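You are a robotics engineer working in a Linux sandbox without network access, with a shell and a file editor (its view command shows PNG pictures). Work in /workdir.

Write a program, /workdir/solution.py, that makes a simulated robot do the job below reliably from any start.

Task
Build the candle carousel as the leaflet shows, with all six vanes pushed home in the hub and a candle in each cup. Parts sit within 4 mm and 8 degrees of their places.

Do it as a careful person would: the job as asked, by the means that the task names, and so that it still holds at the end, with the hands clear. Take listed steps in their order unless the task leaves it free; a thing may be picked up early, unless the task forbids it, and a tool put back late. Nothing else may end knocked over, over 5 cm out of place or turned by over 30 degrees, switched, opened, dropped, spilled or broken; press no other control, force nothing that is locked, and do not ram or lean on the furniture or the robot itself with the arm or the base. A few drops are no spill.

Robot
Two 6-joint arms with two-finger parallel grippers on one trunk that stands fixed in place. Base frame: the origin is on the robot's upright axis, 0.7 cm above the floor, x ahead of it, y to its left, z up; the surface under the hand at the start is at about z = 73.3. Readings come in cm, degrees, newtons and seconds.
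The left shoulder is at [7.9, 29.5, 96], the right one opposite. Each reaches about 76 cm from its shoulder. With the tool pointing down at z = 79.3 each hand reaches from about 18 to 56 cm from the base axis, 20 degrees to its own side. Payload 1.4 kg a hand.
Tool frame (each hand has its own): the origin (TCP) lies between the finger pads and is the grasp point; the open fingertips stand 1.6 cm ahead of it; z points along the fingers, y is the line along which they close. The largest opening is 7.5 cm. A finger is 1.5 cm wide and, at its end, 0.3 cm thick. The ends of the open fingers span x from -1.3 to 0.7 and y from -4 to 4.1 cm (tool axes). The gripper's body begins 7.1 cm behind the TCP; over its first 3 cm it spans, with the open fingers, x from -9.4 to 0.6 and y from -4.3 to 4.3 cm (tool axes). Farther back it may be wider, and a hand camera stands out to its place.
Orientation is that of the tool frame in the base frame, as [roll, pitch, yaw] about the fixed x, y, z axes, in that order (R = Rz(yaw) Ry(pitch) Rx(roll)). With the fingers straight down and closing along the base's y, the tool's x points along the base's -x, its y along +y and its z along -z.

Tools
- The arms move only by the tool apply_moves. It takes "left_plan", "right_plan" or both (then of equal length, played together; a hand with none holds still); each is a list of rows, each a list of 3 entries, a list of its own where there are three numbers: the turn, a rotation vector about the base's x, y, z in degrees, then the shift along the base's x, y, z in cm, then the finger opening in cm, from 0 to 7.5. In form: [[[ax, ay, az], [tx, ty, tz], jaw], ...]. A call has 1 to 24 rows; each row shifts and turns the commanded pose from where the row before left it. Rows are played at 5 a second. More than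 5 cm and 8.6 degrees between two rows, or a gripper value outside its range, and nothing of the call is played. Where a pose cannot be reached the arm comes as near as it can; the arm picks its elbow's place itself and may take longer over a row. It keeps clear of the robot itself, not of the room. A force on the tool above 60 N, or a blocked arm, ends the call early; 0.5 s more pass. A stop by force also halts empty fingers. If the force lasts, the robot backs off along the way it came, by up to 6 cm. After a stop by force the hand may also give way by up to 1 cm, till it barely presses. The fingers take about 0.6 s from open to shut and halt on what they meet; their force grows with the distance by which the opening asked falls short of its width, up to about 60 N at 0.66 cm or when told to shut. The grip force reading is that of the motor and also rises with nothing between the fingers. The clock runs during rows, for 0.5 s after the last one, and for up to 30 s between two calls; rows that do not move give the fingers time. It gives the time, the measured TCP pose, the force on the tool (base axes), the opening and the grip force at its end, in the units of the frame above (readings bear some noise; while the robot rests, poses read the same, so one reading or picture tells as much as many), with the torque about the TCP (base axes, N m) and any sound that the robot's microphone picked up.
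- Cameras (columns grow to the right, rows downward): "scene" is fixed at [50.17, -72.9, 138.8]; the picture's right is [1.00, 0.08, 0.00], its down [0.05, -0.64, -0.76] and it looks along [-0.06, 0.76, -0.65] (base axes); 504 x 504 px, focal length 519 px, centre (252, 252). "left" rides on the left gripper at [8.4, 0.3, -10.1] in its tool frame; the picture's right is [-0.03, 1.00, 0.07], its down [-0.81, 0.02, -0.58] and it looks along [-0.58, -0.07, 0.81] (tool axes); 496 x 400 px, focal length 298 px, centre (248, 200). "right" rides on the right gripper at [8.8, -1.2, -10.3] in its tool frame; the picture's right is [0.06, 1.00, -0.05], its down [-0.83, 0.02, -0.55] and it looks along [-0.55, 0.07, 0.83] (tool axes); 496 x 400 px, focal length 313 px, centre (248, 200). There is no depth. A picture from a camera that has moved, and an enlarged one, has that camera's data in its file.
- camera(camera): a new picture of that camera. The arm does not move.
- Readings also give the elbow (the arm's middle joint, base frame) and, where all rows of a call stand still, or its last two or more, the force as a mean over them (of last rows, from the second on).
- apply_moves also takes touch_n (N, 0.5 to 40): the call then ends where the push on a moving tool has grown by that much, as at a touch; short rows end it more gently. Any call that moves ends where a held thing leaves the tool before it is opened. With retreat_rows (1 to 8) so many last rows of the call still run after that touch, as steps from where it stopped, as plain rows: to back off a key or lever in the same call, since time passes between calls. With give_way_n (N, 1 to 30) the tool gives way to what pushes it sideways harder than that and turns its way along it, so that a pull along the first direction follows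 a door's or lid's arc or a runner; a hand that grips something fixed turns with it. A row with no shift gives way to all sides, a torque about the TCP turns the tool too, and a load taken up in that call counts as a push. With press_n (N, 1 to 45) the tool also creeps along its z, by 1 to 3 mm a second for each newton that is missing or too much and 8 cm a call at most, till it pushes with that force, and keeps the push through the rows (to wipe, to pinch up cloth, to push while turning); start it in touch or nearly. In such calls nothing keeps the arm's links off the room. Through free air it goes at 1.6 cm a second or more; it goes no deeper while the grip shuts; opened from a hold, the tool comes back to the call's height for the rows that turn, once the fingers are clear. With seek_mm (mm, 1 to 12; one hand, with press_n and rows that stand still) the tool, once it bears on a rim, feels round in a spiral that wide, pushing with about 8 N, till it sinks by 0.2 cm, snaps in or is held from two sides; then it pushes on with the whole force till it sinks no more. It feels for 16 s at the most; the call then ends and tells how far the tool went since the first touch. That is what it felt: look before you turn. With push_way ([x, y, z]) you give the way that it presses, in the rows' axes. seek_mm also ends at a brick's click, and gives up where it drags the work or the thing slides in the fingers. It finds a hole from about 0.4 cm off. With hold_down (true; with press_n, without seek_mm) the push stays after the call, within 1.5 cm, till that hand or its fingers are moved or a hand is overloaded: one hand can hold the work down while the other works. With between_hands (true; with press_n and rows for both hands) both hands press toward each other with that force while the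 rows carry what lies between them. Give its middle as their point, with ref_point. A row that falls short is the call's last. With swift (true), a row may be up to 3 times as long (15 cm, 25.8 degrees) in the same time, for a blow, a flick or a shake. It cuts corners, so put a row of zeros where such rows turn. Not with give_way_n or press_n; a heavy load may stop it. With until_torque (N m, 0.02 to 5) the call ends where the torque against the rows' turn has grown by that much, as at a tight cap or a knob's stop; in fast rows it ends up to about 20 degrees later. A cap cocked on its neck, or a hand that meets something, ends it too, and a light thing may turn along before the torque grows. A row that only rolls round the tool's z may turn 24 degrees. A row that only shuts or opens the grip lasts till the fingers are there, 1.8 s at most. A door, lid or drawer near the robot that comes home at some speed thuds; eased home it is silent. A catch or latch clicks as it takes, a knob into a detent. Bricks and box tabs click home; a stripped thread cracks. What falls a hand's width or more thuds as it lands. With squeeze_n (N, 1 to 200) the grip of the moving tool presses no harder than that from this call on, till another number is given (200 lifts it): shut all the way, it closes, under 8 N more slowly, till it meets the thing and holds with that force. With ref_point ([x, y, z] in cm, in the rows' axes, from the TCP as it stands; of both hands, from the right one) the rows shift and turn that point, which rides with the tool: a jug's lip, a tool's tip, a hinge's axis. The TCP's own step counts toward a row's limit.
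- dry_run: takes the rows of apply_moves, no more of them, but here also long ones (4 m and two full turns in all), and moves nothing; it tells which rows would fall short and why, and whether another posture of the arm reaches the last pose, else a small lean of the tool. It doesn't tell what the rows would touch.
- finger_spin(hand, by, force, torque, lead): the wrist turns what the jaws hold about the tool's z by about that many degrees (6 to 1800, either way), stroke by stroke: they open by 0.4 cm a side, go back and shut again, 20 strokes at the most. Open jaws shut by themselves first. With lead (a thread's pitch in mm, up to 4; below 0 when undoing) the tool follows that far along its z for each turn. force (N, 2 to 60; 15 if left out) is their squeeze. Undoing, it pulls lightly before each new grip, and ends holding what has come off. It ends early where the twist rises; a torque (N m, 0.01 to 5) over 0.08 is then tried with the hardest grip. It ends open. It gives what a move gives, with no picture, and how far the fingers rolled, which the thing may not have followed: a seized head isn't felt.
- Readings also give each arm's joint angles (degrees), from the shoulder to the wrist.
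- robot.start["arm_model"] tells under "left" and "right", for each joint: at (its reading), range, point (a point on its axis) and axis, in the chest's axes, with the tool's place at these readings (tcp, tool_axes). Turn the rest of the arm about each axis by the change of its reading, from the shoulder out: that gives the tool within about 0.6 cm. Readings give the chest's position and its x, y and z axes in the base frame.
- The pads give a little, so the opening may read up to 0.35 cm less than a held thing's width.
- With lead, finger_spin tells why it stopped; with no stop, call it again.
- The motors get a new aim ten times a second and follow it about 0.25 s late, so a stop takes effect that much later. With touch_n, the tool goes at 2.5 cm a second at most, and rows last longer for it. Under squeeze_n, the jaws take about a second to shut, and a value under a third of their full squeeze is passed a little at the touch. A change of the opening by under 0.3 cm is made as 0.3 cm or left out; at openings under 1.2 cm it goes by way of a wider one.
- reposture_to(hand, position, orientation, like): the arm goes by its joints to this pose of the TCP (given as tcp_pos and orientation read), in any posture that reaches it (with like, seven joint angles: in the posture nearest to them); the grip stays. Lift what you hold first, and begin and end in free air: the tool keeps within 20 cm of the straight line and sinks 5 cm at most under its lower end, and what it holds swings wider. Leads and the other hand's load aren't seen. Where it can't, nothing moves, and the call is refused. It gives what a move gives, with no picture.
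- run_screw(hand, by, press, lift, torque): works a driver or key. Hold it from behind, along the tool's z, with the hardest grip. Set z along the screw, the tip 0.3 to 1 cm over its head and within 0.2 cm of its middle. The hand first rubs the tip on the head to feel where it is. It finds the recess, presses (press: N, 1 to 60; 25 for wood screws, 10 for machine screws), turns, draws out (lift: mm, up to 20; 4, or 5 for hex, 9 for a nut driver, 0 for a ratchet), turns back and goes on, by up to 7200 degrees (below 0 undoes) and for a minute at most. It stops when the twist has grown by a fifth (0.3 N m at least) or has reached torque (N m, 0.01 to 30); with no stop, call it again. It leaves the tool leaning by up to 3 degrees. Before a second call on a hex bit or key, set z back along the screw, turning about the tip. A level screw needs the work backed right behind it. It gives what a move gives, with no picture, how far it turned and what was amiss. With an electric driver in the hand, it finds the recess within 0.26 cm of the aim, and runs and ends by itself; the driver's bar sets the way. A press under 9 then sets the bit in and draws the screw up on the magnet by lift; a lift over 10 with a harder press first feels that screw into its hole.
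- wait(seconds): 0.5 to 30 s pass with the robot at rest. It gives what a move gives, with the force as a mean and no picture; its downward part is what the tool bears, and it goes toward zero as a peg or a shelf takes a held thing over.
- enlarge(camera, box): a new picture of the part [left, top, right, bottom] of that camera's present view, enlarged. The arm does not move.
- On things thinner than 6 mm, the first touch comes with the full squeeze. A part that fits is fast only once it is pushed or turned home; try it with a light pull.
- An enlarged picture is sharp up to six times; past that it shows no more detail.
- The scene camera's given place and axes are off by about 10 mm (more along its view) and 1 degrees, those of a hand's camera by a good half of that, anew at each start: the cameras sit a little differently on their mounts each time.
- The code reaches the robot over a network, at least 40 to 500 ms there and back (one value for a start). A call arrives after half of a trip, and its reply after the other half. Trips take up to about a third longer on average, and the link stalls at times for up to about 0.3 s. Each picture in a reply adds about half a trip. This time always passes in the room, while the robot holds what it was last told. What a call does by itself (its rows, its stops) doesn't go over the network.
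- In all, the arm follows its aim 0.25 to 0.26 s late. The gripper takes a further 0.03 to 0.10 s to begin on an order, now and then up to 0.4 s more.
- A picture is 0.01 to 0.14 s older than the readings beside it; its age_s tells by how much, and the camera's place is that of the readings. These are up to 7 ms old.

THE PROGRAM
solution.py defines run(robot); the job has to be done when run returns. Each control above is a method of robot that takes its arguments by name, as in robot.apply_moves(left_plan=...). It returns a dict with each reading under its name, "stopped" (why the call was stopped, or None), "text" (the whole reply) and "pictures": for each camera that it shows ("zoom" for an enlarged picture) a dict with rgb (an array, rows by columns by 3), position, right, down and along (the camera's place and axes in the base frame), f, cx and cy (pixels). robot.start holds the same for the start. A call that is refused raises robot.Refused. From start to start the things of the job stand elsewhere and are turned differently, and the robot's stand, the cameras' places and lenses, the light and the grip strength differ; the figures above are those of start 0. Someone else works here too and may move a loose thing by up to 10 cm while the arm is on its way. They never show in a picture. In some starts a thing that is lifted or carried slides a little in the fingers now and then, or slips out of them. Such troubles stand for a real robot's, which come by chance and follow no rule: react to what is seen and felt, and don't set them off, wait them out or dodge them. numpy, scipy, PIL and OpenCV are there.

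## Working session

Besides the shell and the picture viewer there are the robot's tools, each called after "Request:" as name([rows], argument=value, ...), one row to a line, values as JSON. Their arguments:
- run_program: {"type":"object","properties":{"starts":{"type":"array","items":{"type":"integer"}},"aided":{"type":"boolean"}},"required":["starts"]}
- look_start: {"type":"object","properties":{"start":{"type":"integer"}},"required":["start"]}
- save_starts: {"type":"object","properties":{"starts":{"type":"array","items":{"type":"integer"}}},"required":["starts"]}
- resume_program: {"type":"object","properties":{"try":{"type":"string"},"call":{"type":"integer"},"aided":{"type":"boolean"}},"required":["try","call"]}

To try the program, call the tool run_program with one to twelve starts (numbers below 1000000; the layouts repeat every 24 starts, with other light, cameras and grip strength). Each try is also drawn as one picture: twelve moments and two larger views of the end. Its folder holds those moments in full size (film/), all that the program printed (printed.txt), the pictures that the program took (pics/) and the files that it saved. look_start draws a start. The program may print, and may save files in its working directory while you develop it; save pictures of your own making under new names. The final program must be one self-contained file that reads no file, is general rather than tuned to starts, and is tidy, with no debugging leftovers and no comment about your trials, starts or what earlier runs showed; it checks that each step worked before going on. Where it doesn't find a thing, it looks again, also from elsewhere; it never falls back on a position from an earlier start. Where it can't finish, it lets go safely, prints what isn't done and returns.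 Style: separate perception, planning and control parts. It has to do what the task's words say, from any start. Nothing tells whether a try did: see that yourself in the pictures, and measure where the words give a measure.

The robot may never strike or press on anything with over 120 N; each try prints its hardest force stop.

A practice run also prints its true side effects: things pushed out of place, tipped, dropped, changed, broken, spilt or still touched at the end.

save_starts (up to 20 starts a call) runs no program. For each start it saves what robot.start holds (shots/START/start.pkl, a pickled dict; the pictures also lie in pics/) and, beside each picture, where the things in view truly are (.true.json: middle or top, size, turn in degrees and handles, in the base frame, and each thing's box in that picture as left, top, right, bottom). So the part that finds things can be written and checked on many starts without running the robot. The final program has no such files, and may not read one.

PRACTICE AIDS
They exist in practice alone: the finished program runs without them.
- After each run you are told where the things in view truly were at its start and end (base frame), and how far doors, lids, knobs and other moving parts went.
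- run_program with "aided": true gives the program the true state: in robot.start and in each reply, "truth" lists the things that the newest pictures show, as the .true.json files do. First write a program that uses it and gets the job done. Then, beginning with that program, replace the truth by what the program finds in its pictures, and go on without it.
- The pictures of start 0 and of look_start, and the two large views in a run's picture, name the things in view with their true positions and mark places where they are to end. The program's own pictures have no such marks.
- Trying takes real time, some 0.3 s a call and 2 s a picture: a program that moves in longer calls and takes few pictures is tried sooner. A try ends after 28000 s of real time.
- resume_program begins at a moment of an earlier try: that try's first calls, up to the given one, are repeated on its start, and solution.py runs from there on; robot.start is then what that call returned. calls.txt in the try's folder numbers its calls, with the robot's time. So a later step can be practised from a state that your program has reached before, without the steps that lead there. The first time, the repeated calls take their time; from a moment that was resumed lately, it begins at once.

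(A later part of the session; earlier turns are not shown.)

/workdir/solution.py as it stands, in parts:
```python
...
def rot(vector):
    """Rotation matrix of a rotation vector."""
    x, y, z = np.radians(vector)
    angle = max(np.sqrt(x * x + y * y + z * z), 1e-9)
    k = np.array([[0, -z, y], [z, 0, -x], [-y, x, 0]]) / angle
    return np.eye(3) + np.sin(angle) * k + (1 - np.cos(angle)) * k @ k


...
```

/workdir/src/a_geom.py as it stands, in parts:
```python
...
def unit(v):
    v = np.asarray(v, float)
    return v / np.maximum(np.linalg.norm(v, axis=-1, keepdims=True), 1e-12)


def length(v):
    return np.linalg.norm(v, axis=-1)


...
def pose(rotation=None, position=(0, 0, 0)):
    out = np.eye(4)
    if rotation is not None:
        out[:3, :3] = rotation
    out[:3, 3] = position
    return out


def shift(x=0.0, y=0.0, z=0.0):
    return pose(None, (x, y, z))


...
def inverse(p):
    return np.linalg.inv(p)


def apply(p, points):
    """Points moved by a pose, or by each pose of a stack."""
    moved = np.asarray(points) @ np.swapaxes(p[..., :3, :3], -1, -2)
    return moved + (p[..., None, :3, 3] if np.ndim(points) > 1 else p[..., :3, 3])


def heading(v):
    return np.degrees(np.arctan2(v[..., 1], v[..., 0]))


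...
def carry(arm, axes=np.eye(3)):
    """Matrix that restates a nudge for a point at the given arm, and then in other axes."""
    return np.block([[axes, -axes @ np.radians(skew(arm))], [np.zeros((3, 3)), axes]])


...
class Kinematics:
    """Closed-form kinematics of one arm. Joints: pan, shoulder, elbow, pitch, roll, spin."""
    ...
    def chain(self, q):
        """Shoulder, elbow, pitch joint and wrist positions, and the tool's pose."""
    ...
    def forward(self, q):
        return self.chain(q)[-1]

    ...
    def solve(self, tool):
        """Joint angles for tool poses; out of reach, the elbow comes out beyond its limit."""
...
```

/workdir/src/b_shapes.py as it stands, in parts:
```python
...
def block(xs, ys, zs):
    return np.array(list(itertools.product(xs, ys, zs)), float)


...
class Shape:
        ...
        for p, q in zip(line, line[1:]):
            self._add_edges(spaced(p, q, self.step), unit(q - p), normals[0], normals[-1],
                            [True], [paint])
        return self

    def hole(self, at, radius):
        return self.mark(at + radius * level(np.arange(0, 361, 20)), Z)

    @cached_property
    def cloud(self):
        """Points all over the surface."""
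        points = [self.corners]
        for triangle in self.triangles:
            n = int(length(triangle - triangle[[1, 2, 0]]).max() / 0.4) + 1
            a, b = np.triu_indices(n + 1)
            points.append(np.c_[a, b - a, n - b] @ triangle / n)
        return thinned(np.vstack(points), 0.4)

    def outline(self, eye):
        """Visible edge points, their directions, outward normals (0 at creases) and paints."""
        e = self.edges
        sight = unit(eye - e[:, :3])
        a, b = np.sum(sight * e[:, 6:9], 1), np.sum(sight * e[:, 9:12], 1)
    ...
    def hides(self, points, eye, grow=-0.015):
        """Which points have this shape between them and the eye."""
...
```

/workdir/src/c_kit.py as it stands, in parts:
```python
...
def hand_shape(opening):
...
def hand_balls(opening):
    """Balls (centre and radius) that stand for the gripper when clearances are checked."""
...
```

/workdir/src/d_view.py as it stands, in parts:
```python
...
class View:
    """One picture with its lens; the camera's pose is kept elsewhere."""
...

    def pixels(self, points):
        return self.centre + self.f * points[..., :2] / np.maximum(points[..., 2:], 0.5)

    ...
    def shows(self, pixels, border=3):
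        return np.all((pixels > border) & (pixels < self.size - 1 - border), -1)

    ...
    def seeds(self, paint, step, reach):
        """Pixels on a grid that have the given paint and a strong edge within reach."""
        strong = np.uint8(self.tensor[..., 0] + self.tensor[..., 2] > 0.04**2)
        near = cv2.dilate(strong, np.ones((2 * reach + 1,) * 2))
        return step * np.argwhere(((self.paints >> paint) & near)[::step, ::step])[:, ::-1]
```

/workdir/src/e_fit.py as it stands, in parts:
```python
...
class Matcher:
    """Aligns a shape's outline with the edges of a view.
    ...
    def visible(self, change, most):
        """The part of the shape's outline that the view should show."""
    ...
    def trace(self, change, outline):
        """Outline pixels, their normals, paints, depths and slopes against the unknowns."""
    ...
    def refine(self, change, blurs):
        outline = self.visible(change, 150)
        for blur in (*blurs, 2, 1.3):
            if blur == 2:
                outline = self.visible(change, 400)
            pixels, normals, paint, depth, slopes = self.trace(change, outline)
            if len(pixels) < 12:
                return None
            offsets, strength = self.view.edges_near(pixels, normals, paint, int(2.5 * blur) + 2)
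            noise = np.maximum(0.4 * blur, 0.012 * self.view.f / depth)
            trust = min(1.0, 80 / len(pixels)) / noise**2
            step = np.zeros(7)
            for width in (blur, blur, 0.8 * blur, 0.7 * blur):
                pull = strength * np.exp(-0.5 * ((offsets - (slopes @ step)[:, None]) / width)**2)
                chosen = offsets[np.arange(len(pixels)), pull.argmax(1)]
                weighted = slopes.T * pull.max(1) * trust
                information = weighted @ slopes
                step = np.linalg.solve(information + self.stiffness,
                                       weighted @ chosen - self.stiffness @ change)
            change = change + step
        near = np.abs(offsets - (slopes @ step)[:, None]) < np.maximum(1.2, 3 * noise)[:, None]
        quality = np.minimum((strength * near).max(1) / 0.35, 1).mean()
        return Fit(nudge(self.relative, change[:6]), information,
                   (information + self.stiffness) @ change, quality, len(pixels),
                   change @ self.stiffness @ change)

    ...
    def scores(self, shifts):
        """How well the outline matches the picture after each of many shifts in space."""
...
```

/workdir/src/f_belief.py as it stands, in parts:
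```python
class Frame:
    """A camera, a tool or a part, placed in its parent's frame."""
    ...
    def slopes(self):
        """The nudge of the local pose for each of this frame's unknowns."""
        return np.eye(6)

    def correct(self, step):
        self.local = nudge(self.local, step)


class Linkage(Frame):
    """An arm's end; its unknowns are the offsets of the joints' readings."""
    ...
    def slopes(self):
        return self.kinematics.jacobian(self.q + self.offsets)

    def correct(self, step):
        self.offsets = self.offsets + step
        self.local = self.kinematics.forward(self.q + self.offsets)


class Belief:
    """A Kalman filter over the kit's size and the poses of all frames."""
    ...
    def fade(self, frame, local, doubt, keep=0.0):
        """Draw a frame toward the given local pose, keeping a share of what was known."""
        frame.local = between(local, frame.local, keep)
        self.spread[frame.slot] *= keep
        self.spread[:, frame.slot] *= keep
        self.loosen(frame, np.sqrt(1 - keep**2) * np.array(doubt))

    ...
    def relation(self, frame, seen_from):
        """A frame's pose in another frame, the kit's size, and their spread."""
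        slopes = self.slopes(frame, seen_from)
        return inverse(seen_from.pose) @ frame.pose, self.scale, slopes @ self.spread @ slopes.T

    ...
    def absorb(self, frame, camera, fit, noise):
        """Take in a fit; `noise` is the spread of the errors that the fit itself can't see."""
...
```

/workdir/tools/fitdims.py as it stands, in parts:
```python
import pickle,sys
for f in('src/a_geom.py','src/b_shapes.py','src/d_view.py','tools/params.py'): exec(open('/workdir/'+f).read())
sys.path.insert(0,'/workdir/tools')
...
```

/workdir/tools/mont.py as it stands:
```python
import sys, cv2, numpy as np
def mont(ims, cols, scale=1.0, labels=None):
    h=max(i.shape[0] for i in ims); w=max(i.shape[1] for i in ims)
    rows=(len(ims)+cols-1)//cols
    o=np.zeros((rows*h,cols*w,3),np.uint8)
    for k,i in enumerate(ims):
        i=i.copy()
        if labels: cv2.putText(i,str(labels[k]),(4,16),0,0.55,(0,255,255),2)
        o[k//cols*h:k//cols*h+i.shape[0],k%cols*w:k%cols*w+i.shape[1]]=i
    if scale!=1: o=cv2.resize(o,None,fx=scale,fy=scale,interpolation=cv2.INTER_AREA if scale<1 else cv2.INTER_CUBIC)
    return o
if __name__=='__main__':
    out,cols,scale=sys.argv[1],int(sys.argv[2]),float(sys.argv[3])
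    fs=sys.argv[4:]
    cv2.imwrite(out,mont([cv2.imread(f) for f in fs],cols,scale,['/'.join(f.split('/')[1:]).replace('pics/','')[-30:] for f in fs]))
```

```bash
cd /workdir && python - <<'E'
s=open('src/d_view.py').read()
s=s.replace('''    def pixels(self, points):''','''    @cached_property
    def halved(self):
        cx, cy = (self.centre + 0.5) / 2
        rgb = cv2.resize(self.rgb, None, fx=0.5, fy=0.5, interpolation=cv2.INTER_AREA)
        return View({"rgb": rgb, "f": self.f / 2, "cx": cx, "cy": cy})

    def pixels(self, points):''')
open('src/d_view.py','w').write(s)
E
cat > src/g_world.py <<'E'
class Arm:
    """What is known of one arm: its readings, its frames and the room that it takes up."""

    SIGNS = {"left": (-1, 1, 1, 1, 1, -1), "right": (1, 1, 1, 1, -1, 1)}
    PLAY = np.array([0.15, 0.09, 0.03, 0, 0, 0])
    SAG = (0.1, 0.1, 0.1, 0.25, 0.25, 0.25)

    def __init__(self, side, start, belief):
        self.side, self.belief = side, belief
        self.kinematics = Kinematics(start["arm_model"][side], np.array(start["chest position"]))
        self.q, self.opening = self._joints(start), start[f"{side}_grip_width"]
        stand = belief.add(Frame("stand", None, pose()), (0.7, 0.7, 0.7, 0.2, 0.2, 0))
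        self.linkage = belief.add(Linkage(stand, self.kinematics, self.q), (1, 2, 2, 3, 2, 3))
        self.tool = belief.add(Frame("tool", self.linkage, pose()), self.SAG)
        told = Rotation.from_euler("xyz", start[f"{side}_orientation"], degrees=True).as_matrix()
        mount = inverse(pose(told, start[f"{side}_tcp_pos"])) @ camera_pose(start["pictures"][side])
        self.camera = belief.add(Frame(side, self.tool, mount), (0.7, 0.7, 0.7, 0.5, 0.5, 0.5))

    def _joints(self, reply):
        angles = np.array(reply[f"{self.side}_joint angles"])[[0, 1, 3, 4, 5, 6]]
        return (angles - (0, 0, 0, 0, 90, 0)) * self.SIGNS[self.side]

    def read(self, reply):
        q = self._joints(reply)
        self.belief.fade(self.tool, pose(), self.SAG, np.exp(-0.03 - length(q - self.q) / 50))
        self.q, self.opening = q, reply[f"{self.side}_grip_width"]
        self.linkage.q = np.clip(self.linkage.q, q - self.PLAY, q + self.PLAY)
        self.linkage.correct(0)

    def tool_at(self, q):
        """Where the tool truly is at the given readings."""
        link = self.linkage
        return link.parent.pose @ self.kinematics.forward(q + link.offsets) @ self.tool.local

    def joints_for(self, tool):
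        """The readings at which the tool truly has the given pose."""
        link = self.linkage
        ideal = inverse(link.parent.pose) @ tool @ inverse(self.tool.local)
        return self.kinematics.solve(ideal) - link.offsets

    def room(self, q):
        """Degrees left before a joint's limit or the stretched elbow."""
        room = self.kinematics.room(q)
        return np.minimum(room.min(-1), (room[..., 2] - 8) / 2)

    def bearing(self, point):
        return heading(point - self.kinematics.shoulder)

    def balls(self, q, opening):
        """Centres and radii of balls that stand for the hand, the camera and the links."""
        eye = self.camera.local[:3, 3]
        hand = np.vstack([hand_balls(round(opening, 1)), (*eye, 2.3), (3.5, 0, -12, 2)])
        joints = self.kinematics.chain(q + self.linkage.offsets)[:4]
        links = [a + (b - a) * share for a, b, count in zip(joints, joints[1:], (7, 7, 3))
                 for share in np.arange(count) / count]
        centres = [apply(self.tool_at(q), hand[:, :3]),
                   apply(self.linkage.parent.pose, np.stack(links, -2))]
        return np.concatenate(centres, -2), np.r_[hand[:, 3], np.full(len(links), 4.5)]


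class World:
    """The arms, the fixed camera, the board and the parts whose places are known."""

    def __init__(self, start):
        self.belief = Belief()
        self.arms = [Arm(side, start, self.belief) for side in ("left", "right")]
        self.overview = self.belief.add(
            Frame("scene", None, camera_pose(start["pictures"]["scene"])), (1.3, 1.3, 1.8, 1, 1, 1))
        self.board = self.base = None
        self.parts = []

    @property
    def scale(self):
        return self.belief.scale

    def other(self, arm):
        return self.arms[arm is self.arms[0]]

    def of_kind(self, kind):
        return [part for part in self.parts if part.kind == kind]

    def held_by(self, arm):
        return next((part for part in self.parts if part.parent is arm.tool), None)

    def points(self, part, points):
        """Points of the unit-sized model, in the room."""
        return apply(part.pose, self.scale * np.asarray(points))

    def middle(self, part):
        return self.points(part, SHAPES[part.kind].middle)


E
cat > src/h_eyes.py <<'E'
def turns(yaws, *tilts):
    return [rot(yaw * Z) @ rot(tilt) for yaw in yaws for tilt in tilts or [0 * Z]]


@dataclass
class Looks:
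    """How to search for a kind of part: a point of it, its paint there, and how it may lie."""
    count: int
    anchor: tuple
    paint: int
    usual: list
    fallen: list


LOOKS = {
    "base": Looks(1, (0, 0, PLATE_TOP), PLAIN, turns(range(-180, 0, 6)), []),
    "turntable": Looks(1, (0, -2.8, 1.5), WHITE, turns(range(0, 360, 25)),
                       turns(range(0, 360, 8), 104 * X, -104 * X)),
    "post": Looks(2, (0, 0, 8), RED, turns([0]), turns(range(0, 180, 5), 90 * Y)),
    "hub": Looks(1, (1.7, 0, 1.8), RED, turns(range(0, 360, 50)),
                 turns(range(0, 360, 15), -90 * Y, -133 * Y)),
    "bridge": Looks(1, (3, 0, 0.6), GREEN, turns(np.arange(0, 360, 8)),
                    turns(np.arange(0, 360, 8), 90 * X)),
    "vane": Looks(6, (8, 0, 0), WOOD, turns(range(0, 360, 8), -5 * X, -35 * X), []),
    "candle": Looks(4, (0, 0, 2.8), WAX, turns([0]), turns(range(0, 360, 15), 90 * Y)),
}
TABLE_HEIGHT = 73.3  # as told; only the first guess for the cameras
WORK_AREA = block((16, 76), (-58, 66), (TABLE_HEIGHT, TABLE_HEIGHT + 15))
FIT_NOISE = np.diag([0.015, 0.015, 0.05, 0.25, 0.25, 0.15, 0.002])**2


class Eyes:
    """Takes pictures and brings what they show into the world's estimate."""

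    def __init__(self, robot, world):
        self.robot, self.world = robot, world
        self.lenses = {name: View(picture) for name, picture in robot.start["pictures"].items()}

    def _enlarged(self, camera, corner, size):
        box = [int(v) for v in (*corner, *(corner + size))]
        return self.robot.enlarge(camera=camera.kind, box=box)["pictures"]["zoom"]

    def _frame(self, camera, points):
        """Corner and size of the part of a camera's picture that holds the points."""
        lens = self.lenses[camera.kind]
        pixels = np.clip(lens.pixels(apply(inverse(camera.pose), points)), 0, lens.size)
        size = 2 * np.round(lens.size / 2 * np.clip((np.ptp(pixels, axis=0) / lens.size).max(),
                                                    1 / 6, 1))
        corner = np.round((pixels.min(0) + pixels.max(0) - size) / 2)
        return np.clip(corner, 0, lens.size - size), size

    def snap(self, camera, points=None):
        """A picture of all that a camera sees, or enlarged on some points of the room."""
        whole = np.zeros(2), self.lenses[camera.kind].size
        return View(self._enlarged(camera, *(whole if points is None
                                             else self._frame(camera, points))))

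    def panorama(self):
        """The fixed camera's view of the work area, joined from four enlarged pictures."""
        camera = self.world.overview
        corner, size = self._frame(camera, WORK_AREA)
        tiles = [[self._enlarged(camera, corner + size / 2 * (column, row), size / 2)
                  for column in range(2)] for row in range(2)]
        rgb = np.vstack([np.hstack([tile["rgb"] for tile in row]) for row in tiles])
        return View({**tiles[0][0], "rgb": rgb})

    def cover(self, camera, target=None):
        """A test of which points before a camera are hidden by anything but the target."""
        world, into_camera = self.world, inverse(camera.pose)
        bodies = [(SHAPES[part.kind], into_camera @ part.pose, world.scale, 0.02)
                  for part in world.parts if part is not target]
        balls = []
        for arm in world.arms:
            own = camera is arm.camera
            bodies.append((hand_shape(round(arm.opening, 1)), into_camera @ arm.tool.pose, 1,
                           0.1 if own else 0.3))
            centres, radii = arm.balls(arm.q, arm.opening)
            balls += [] if own else list(np.c_[apply(into_camera, centres), radii][radii > 1.8])
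        balls = np.array(balls)

        def behind(points, centres, radii):
            along = np.clip(unit(points) @ centres.T, 0, length(points)[:, None])
            return length(along[..., None] * unit(points)[:, None] - centres) < radii

        def hidden(points):
            covered = behind(points, balls[:, :3], balls[:, 3]).any(1)
            for shape, place, scale, grow in bodies:
                middle = apply(place, [scale * shape.middle])
                near = ~covered & behind(points, middle, scale * shape.radius + grow)[:, 0]
                if near.any():
                    inward = inverse(place)
                    covered[near] = shape.hides(apply(inward, points[near]) / scale,
                                                inward[:3, 3] / scale, grow)
            return covered

        return hidden

    def match(self, view, camera, part):
        """True if the view shows the part, False if it should but doesn't, None if it can't."""
        belief = self.world.belief
        fit = Matcher(view, SHAPES[part.kind], *belief.relation(part, camera),
                      self.cover(camera, part)).best()
        if fit is None or fit.support < 25:
            return None
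        if fit.merit > 0.5:
            belief.absorb(part, camera, fit, FIT_NOISE)
        return fit.merit > 0.5

    def look(self, camera, *parts, margin=1.5):
        """Take one picture of the parts and tell for each whether it was seen."""
        corners = np.vstack([self.world.points(part, SHAPES[part.kind].corners) for part in parts])
        view = self.snap(camera, np.vstack([corners + margin * way for way in (X, -X, Y, -Y, Z)]))
        return [self.match(view, camera, part) for part in parts]

    def locate_camera(self, arm, views):
        """Find how the camera sits on the hand, from views of the fingers at several openings."""
        belief, rigid = self.world.belief, np.diag([1, 1, 1, 1, 1, 1, 0])

        def matcher(view, opening):
            relative, _, spread = belief.relation(arm.tool, arm.camera)
            return Matcher(view, hand_shape(opening), relative, 1.0, rigid @ spread @ rigid)

        shifts = block(*[np.arange(-2.7, 2.7, 0.14)] * 3)
        shifts = shifts[length(shifts) < 2.8]
        score = sum(matcher(view.halved, opening).scores(shifts) for view, opening in views)
        belief.fade(arm.camera, arm.camera.local @ shift(*-shifts[score.argmax()]),
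                    (0.3, 0.3, 0.3, 0.5, 0.5, 0.5))
        for view, opening in views:
            fit = matcher(view, opening).best()
            if fit and fit.merit > 0.5:
                fit.information, fit.pull = rigid @ fit.information @ rigid, rigid @ fit.pull
                belief.absorb(arm.tool, arm.camera, fit, FIT_NOISE)

    def guesses(self, view, camera, kind, rotations):
        """Poses in the room at which the view roughly shows such a part, the likeliest first."""
        world, looks, shape = self.world, LOOKS[kind], SHAPES[kind]
        eye, axes, scale = camera.pose[:3, 3], camera.pose[:3, :3], world.scale
        floor = world.board.pose[2, 3] if world.board else TABLE_HEIGHT + BOARD_THICKNESS
        rays = view.rays(view.seeds(looks.paint, 1 + (kind in ("base", "vane")), 5)) @ axes.T
        rays, hidden, found = rays[unit(rays)[:, 2] < -0.3], self.cover(camera), []

        @lru_cache
        def cells(height):
            spots = eye + rays * (height - eye[2]) / rays[:, 2:]
            spots = spots[np.all((spots > WORK_AREA[0]) & (spots < WORK_AREA[-1]), 1)]
            spots = spots[~hidden((spots - eye) @ axes)] if len(spots) else spots
            cell = np.round(spots[:, :2] / (0.3 * (eye[2] - floor))) @ (1, 1000)
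            return [spots[cell == key] for key in np.unique(cell)]

        for rotation in rotations:
            anchor = scale * rotation @ looks.anchor
            height = floor + anchor[2] - scale * (shape.corners @ rotation[2]).min()
            for spots in cells(round(height, 1)):
                guess = inverse(camera.pose) @ pose(rotation, spots.mean(0) - anchor)
                score = Matcher(view, shape, guess, scale, np.eye(7)).scores(
                    (spots - spots.mean(0)) @ axes)
                for _ in range(min(looks.count, 3)):
                    best = score.argmax()
                    found.append((score[best], pose(rotation, spots[best] - anchor)))
                    score[length(spots - spots[best]) < 1.5] = 0
        return [place for score, place in sorted(found, key=lambda f: -f[0]) if score > 0.15]

    def search(self, view, camera, kind, rotations):
        """Fits of parts of a kind anywhere in a view, the best first."""
        world, shape, hidden = self.world, SHAPES[kind], self.cover(camera)
        root = np.zeros((7, 7))
        root[:6, :6] = carry(np.zeros(3), camera.pose[:3, :3].T) * resting_doubt(kind)
        root[6, 6] = np.sqrt(world.belief.spread[0, 0])
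        tried, fits = [], []
        for place in self.guesses(view.halved, camera, kind, rotations):
            middle = apply(place, shape.middle)
            if len(tried) < 6 + 4 * LOOKS[kind].count and sum(
                    length(middle - other) < 1.5 for other in tried) < 2:
                tried.append(middle)
                matcher = Matcher(view, shape, inverse(camera.pose) @ place, world.scale,
                                  root @ root.T, hidden)
                fits += filter(None, [matcher.refine(np.zeros(7), (5, 3, 3))])
        return sorted((fit for fit in fits if fit.merit > 0.55), key=lambda fit: -fit.merit)

    def discover(self, view, camera, fallen=False):
        """Add to the world those missing parts that a view shows."""
        world = self.world
        for kind, looks in LOOKS.items():
            if len(world.of_kind(kind)) == looks.count or not (world.board or kind == "base"):
                continue
            for fit in self.search(view, camera, kind, looks.usual + fallen * looks.fallen):
                place = camera.pose @ fit.relative
                if len(world.of_kind(kind)) < looks.count and self._vacant(kind, place):
                    self._enter(kind, place)
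                    self.match(view, camera, world.parts[-1])

    def _vacant(self, kind, place):
        world, shape = self.world, SHAPES[kind]
        middle = apply(place, world.scale * shape.middle)
        return all(length((world.middle(part) - middle)[:2]) > (2.5 if kind == "vane" else 1.4)
                   for part in world.parts)

    def _enter(self, kind, place):
        world = self.world
        doubt = resting_doubt(kind)
        if world.board is None:
            level_place = pose(rot(heading(place[:3, 0]) * Z), place[:3, 3])
            world.board = world.belief.add(Frame("board", None, level_place),
                                           (5, 5, 1.5, 0.1, 0.1, 5))
            doubt = (0.3, 0.3, 0.01, 0.01, 0.01, 1)
        part = Frame(kind, world.board, inverse(world.board.pose) @ place)
        world.parts.append(world.belief.add(part, doubt))
        if kind == "base":
            world.base = part


def resting_doubt(kind):
    """How far the pose of a part that lies about may be from a rough guess."""
    tilt = {"vane": 12, "bridge": 8, "base": 0.1}.get(kind, 2)
    return np.array([0.7, 0.7, 0.7, tilt, tilt, 6])


E
cat > tools/common.py <<'E'
import glob,sys,pickle,json,time
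for _f in sorted(glob.glob('/workdir/src/*.py')): exec(compile(open(_f).read(),_f,'exec'))
sys.path.insert(0,'/workdir/tools'); from mont import mont
np.set_printoptions(precision=2,suppress=True,linewidth=200)
exec(open('/workdir/tools/draw.py').read())
E
cat > tools/draw.py <<'E'
def draw(eyes,view,camera,parts=None,colour=(0,255,0),im=None):
    w=eyes.world
    if im is None: im=np.ascontiguousarray(view.rgb[:,:,::-1])
    for p in (w.parts if parts is None else parts):
        sh,sc=(SHAPES[p.kind],w.scale) if p.kind!='tool' else (hand_shape([a for a in w.arms if a.tool is p][0].opening),1)
        m=Matcher(view,sh,inverse(camera.pose)@p.pose,sc,np.eye(7),eyes.cover(camera,p) if p.kind!='tool' else None)
        o=m.visible(np.zeros(7),250)
        if len(o[0]):
            for u,v in np.round(m.trace(np.zeros(7),o)[0]).astype(int): im[v,u]=colour
    return im
def kind_of(name): return name.split()[-1]
E
cat > tools/testdet.py <<'E'
exec(open('/workdir/tools/common.py').read())
ims=[]
for st in map(int,sys.argv[1:]):
    d=pickle.load(open(f'shots/{st}/start.pkl','rb'))
    class R: start=d
    w=World(d); e=Eyes(R,w); p=d['pictures']['scene']; t=time.time()
    v=View(dict(rgb=cv2.resize(p['rgb'],None,fx=2,fy=2,interpolation=cv2.INTER_CUBIC),f=2*p['f'],cx=2*p['cx'],cy=2*p['cy']))
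    log={}; s0=e.search
    def s(view,cam,kind,r):
        f=s0(view,cam,kind,r); log[kind]=[round(x.merit,2) for x in f]; return f
    e.search=s
    e.discover(v,w.overview,True)
    th=[x for f in glob.glob(f'shots/{st}/pics/*.true.json') for x in json.load(open(f))['things']]
    err=[]
    for q in w.parts:
        c=[np.array(x['centre'])-w.middle(q) for x in th if kind_of(x['name'])==q.kind]
        if c: err.append((q.kind,min(c,key=length)))
    m=np.median([x[1] for x in err],0) if err else 0
    print(st,'%.0fs'%(time.time()-t),len(w.parts),'scale %.3f'%w.scale,m,'bad',[(k,round(length(x-m),1)) for k,x in err if length(x-m)>1.5],'missing',[k for k in LOOKS for _ in range(LOOKS[k].count-len(w.of_kind(k)))])
    ims.append(draw(e,v,w.overview))
cv2.imwrite('v/a.png',mont(ims[:2],2))
E
time timeout 500 python tools/testdet.py 7 0 1 2 3 4 5 6
```

```text
Traceback (most recent call last):
  File "/workdir/tools/testdet.py", line 6, in <module>
    w=World(d); e=Eyes(R,w); p=d['pictures']['scene']; t=time.time()
  File "/workdir/src/g_world.py", line 66, in __init__
    self.arms = [Arm(side, start, self.belief) for side in ("left", "right")]
                 ~~~^^^^^^^^^^^^^^^^^^^^^^^^^^
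  File "/workdir/src/g_world.py", line 16, in __init__
    mount = inverse(pose(told, start[f"{side}_tcp_pos"])) @ camera_pose(start["pictures"][side])
                                                            ^^^^^^^^^^^
NameError: name 'camera_pose' is not defined

real	0m0.768s
user	0m0.721s
sys	0m0.076s
```

```bash
cd /workdir && cat >> src/d_view.py <<'E'
def camera_pose(picture):
    return pose(np.array([picture[k] for k in ("right", "down", "along")]).T, picture["position"])


E
export OMP_NUM_THREADS=1; time timeout 500 python tools/testdet.py 7 0 1 2 3 4 5 6
```

```text
7 22s 15 scale 1.023 [-0.81  0.5   0.77] bad [('hub', np.float64(20.0)), ('candle', np.float64(1.7)), ('candle', np.float64(2.2)), ('candle', np.float64(2.2))] missing ['turntable']
0 29s 16 scale 0.975 [-0.38 -0.8  -0.2 ] bad [('post', np.float64(13.4)), ('candle', np.float64(3.0)), ('candle', np.float64(1.7)), ('candle', np.float64(3.4))] missing []
1 21s 16 scale 1.015 [-0.05  0.57  0.41] bad [('candle', np.float64(1.6)), ('candle', np.float64(1.7)), ('candle', np.float64(1.7))] missing []
2 25s 16 scale 1.030 [-0.    2.23 -1.05] bad [('vane', np.float64(35.6)), ('vane', np.float64(37.3)), ('candle', np.float64(1.7)), ('candle', np.float64(2.1)), ('candle', np.float64(2.4))] missing []
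3 30s 15 scale 0.992 [0.82 1.3  0.41] bad [('hub', np.float64(1.8)), ('vane', np.float64(14.5))] missing ['vane']
4 3s 0 scale 1.000 0 bad [] missing ['base', 'turntable', 'post', 'post', 'hub', 'bridge', 'vane', 'vane', 'vane', 'vane', 'vane', 'vane', 'candle', 'candle', 'candle', 'candle']
5 3s 0 scale 1.000 0 bad [] missing ['base', 'turntable', 'post', 'post', 'hub', 'bridge', 'vane', 'vane', 'vane', 'vane', 'vane', 'vane', 'candle', 'candle', 'candle', 'candle']
6 25s 16 scale 0.990 [-0.17  1.89 -0.31] bad [('bridge', np.float64(1.7)), ('candle', np.float64(1.5)), ('candle', np.float64(2.1))] missing []
real	2m38.211s
user	2m35.940s
sys	0m8.428s
```

View /workdir/v/a.png

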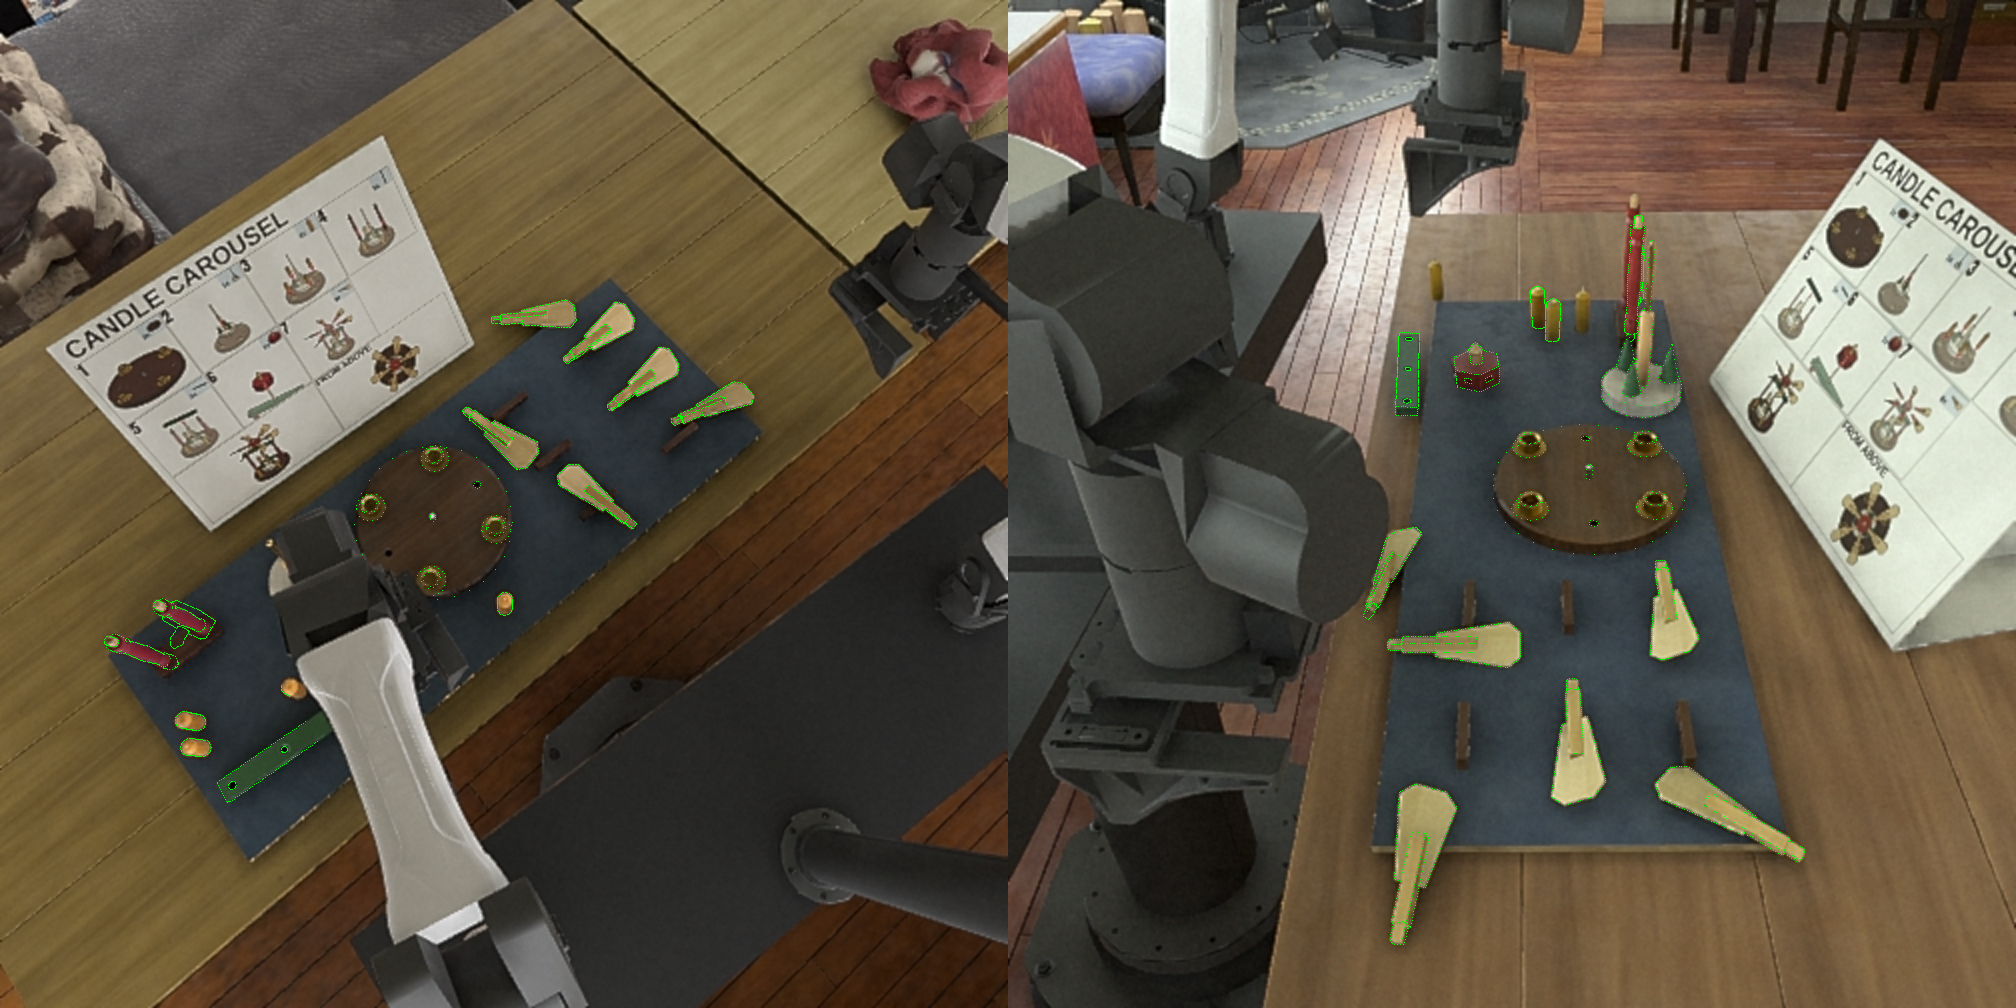

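```bash
cd /workdir && python - <<'E'
s=open('src/e_fit.py').read()
a=s.index("            step = np.zeros(7)\n"); b=s.index("        quality = np.minimum")
s=s[:a]+'''            # Blur makes a whole outline look a little swollen or shrunk; that is allowed for.
            swelling = (paint != PLAIN) * (0.4 + 0.008 * self.view.f / depth)
            expected = np.zeros((len(pixels), 1))
            for width in (blur, blur, 0.8 * blur, 0.7 * blur):
                pull = strength * np.exp(-0.5 * ((offsets - expected) / width)**2)
                chosen, weights = offsets[np.arange(len(pixels)), pull.argmax(1)], pull.max(1) * trust
                swollen = weights * swelling / (1 + weights @ swelling**2)
                weighted = slopes.T * weights - np.outer(slopes.T @ (weights * swelling), swollen)
                information = weighted @ slopes
                step = np.linalg.solve(information + self.stiffness,
                                       weighted @ chosen - self.stiffness @ change)
                expected = (slopes @ step + swelling * (swollen @ (chosen - slopes @ step)))[:, None]
            change = change + step
        near = np.abs(offsets - expected) < np.maximum(1.2, 3 * noise)[:, None]
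'''+s[b:]
open('src/e_fit.py','w').write(s)
s=open('src/h_eyes.py').read()
s=s.replace("[radii > 1.8]","[radii > 3]")
a=s.index("    def _vacant"); b=s.index("    def _enter")
s=s[:a]+'''    def _unexplained(self, camera, kind, fit):
        """Whether a fit lies on pixels that no known part accounts for."""
        shape = SHAPES[kind]
        inner = self.world.scale * (shape.middle + 0.8 * (shape.cloud[::3] - shape.middle))
        return self.cover(camera, self.world.base)(2 * apply(fit.relative, inner)).mean() < 0.6

'''+s[b:]
s=s.replace('''                place = camera.pose @ fit.relative
                if len(world.of_kind(kind)) < looks.count and self._vacant(kind, place):
                    self._enter(kind, place)
''','''                if len(world.of_kind(kind)) < looks.count and self._unexplained(camera, kind, fit):
                    self._enter(kind, camera.pose @ fit.relative)
''')
open('src/h_eyes.py','w').write(s)
s=open('tools/testdet.py').read()
s=s.replace("w.overview,True","w.overview").replace("round(length(x-m),1)","float(round(length(x-m),1))")
s=s.replace("    e.search=s\n","""    ms=[]; u0=e._unexplained
    def u(c,k,f):
        r=u0(c,k,f)
        if r: ms.append('%s%d'%(k[:2],f.merit*100))
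        return r
    e._unexplained=u
""").replace("'missing'","' '.join(ms),'missing'")
open('tools/testdet.py','w').write(s)
E
export OMP_NUM_THREADS=1; (timeout 500 python tools/testdet.py $(seq 12 23) > /tmp/o2 &  timeout 500 python tools/testdet.py $(seq 0 11); wait; cat /tmp/o2)
```

```text
0 13s 15 scale 0.992 [-0.76 -2.07  0.25] bad [('vane', 1.9), ('candle', 3.3), ('candle', 2.0), ('candle', 1.6)] ba81 tu85 po72 hu80 br93 va92 va90 va90 va85 va70 va68 ca95 ca91 ca91 ca89 missing ['post']
1 11s 16 scale 1.011 [-0.42  0.13  0.63] bad [] ba83 tu87 po80 po66 hu87 br97 va92 va87 va85 va82 va78 va73 ca99 ca99 ca98 ca98 missing []
2 9s 16 scale 1.021 [-0.06  1.32 -0.76] bad [('vane', 35.8), ('vane', 35.9)] ba92 tu89 po85 po80 hu92 br95 va89 va75 va70 va66 va63 va63 ca99 ca99 ca99 ca99 missing []
3 14s 16 scale 0.987 [0.76 0.68 0.76] bad [('vane', 1.8), ('vane', 12.2), ('vane', 15.1)] ba89 tu93 po86 po80 hu98 br98 va88 va87 va83 va79 va58 va57 ca99 ca99 ca99 ca99 missing []
4 3s 0 scale 1.000 0 bad []  missing ['base', 'turntable', 'post', 'post', 'hub', 'bridge', 'vane', 'vane', 'vane', 'vane', 'vane', 'vane', 'candle', 'candle', 'candle', 'candle']
5 3s 0 scale 1.000 0 bad []  missing ['base', 'turntable', 'post', 'post', 'hub', 'bridge', 'vane', 'vane', 'vane', 'vane', 'vane', 'vane', 'candle', 'candle', 'candle', 'candle']
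6 12s 16 scale 0.986 [-0.07  1.67  0.15] bad [('vane', 1.5)] ba89 tu89 po79 po79 hu96 br97 va95 va90 va87 va82 va81 va80 ca99 ca99 ca99 ca97 missing []
7 10s 14 scale 1.007 [-0.02 -1.49  1.21] bad [('vane', 1.5)] ba86 po84 po79 br99 va88 va86 va82 va81 va81 va77 ca99 ca99 ca99 ca99 missing ['turntable', 'hub']
8 3s 0 scale 1.000 0 bad []  missing ['base', 'turntable', 'post', 'post', 'hub', 'bridge', 'vane', 'vane', 'vane', 'vane', 'vane', 'vane', 'candle', 'candle', 'candle', 'candle']
9 11s 15 scale 1.018 [-1.01  0.91 -0.34] bad [('vane', 35.6), ('candle', 83.1)] ba85 tu93 po84 po80 hu94 br96 va92 va84 va76 va73 va55 ca99 ca99 ca80 ca80 missing ['vane']
10 10s 16 scale 1.037 [-0.43  2.59  0.11] bad [('vane', 1.6), ('candle', 29.9)] ba87 tu90 po88 po82 hu91 br94 va92 va91 va90 va89 va84 va80 ca99 ca99 ca98 ca94 missing []
11 13s 16 scale 1.009 [-0.95 -0.53  0.68] bad [('vane', 2.1), ('candle', 16.9)] ba86 tu85 po78 po72 hu88 br93 va90 va88 va84 va83 va82 va78 ca99 ca98 ca89 ca86 missing []
12 12s 16 scale 1.011 [-1.59  0.16  0.4 ] bad [] ba92 tu89 po90 po86 hu87 br94 va92 va90 va86 va79 va78 va75 ca99 ca99 ca93 ca86 missing []
13 3s 0 scale 1.000 0 bad []  missing ['base', 'turntable', 'post', 'post', 'hub', 'bridge', 'vane', 'vane', 'vane', 'vane', 'vane', 'vane', 'candle', 'candle', 'candle', 'candle']
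14 2s 0 scale 1.000 0 bad []  missing ['base', 'turntable', 'post', 'post', 'hub', 'bridge', 'vane', 'vane', 'vane', 'vane', 'vane', 'vane', 'candle', 'candle', 'candle', 'candle']
15 12s 16 scale 0.987 [-2.21 -0.01  1.02] bad [('vane', 1.6), ('vane', 1.6)] ba88 tu93 po88 po83 hu96 br97 va93 va89 va87 va85 va81 va77 ca99 ca98 ca94 ca92 missing []
16 10s 16 scale 1.029 [-0.63 -0.54  0.35] bad [('vane', 1.6)] ba86 tu89 po86 po81 hu98 br97 va94 va93 va91 va86 va85 va79 ca99 ca99 ca99 ca97 missing []
17 11s 16 scale 1.008 [-1.58 -1.7   1.15] bad [('post', 4.6), ('vane', 1.5)] ba83 tu88 po70 po68 hu81 br94 va91 va87 va87 va86 va81 va78 ca99 ca98 ca94 ca86 missing []
18 13s 16 scale 0.974 [-1.32  1.36  0.7 ] bad [('vane', 53.9), ('candle', 26.6)] ba88 tu63 po66 po56 hu62 br85 va98 va86 va79 va76 va75 va59 ca99 ca99 ca97 ca87 missing []
19 13s 16 scale 0.998 [ 0.13 -1.51  1.52] bad [('vane', 17.9), ('vane', 16.7), ('candle', 58.2), ('candle', 55.8)] ba87 tu87 po82 po79 hu81 br94 va98 va94 va90 va82 va66 va58 ca99 ca90 ca81 ca78 missing []
20 11s 16 scale 1.042 [0.46 1.33 0.17] bad [('candle', 18.6)] ba86 tu88 po85 po81 hu91 br92 va93 va92 va90 va85 va83 va83 ca96 ca96 ca95 ca87 missing []
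21 3s 0 scale 1.000 0 bad []  missing ['base', 'turntable', 'post', 'post', 'hub', 'bridge', 'vane', 'vane', 'vane', 'vane', 'vane', 'vane', 'candle', 'candle', 'candle', 'candle']
22 11s 15 scale 1.007 [ 0.6  -3.94 -0.18] bad [('post', 5.2), ('candle', 3.4), ('candle', 22.1)] ba67 tu83 po76 po75 hu88 br60 va91 va91 va87 va84 va82 ca98 ca97 ca94 ca89 missing ['vane']
23 10s 15 scale 1.039 [0.57 0.48 0.32] bad [('vane', 1.9), ('vane', 13.8)] ba89 tu91 po89 po87 hu93 br87 va96 va90 va89 va88 va64 ca96 ca95 ca90 ca88 missing ['vane']
```

```bash
cd /workdir && python tools/mont.py v/a.png 3 0.8 shots/{4,5,8,13,14,21}/pics/000_scene.png; python - <<'E'
exec(open('/workdir/tools/common.py').read())
for st in (4,5,8,13,14,21):
    d=pickle.load(open(f'shots/{st}/start.pkl','rb'))
    class R: start=d
    w=World(d); e=Eyes(R,w); v=View(d['pictures']['scene'])
    print(st,[(g[:2,3].round().tolist(),round(heading(g[:3,0]))) for g in e.guesses(v,w.overview,'base',LOOKS['base'].usual)[:4]])
E
```

```text
4 [([38.0, -8.0], -126), ([23.0, -20.0], -78), ([25.0, -30.0], -84), ([54.0, 42.0], -60)]
5 [([52.0, 12.0], -36), ([35.0, 10.0], -174), ([46.0, 9.0], -84), ([34.0, 10.0], -96)]
8 [([50.0, 13.0], -72), ([51.0, 12.0], -156), ([51.0, 12.0], -78), ([52.0, 13.0], -90)]
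13 [([58.0, 7.0], -96), ([59.0, 6.0], -102), ([59.0, 8.0], -90), ([59.0, 0.0], -150)]
14 [([61.0, -9.0], -138), ([58.0, -16.0], -24), ([57.0, -5.0], -6), ([58.0, -16.0], -30)]
21 [([45.0, 34.0], -174), ([57.0, 7.0], -96), ([57.0, 8.0], -90), ([60.0, 30.0], -108)]
```

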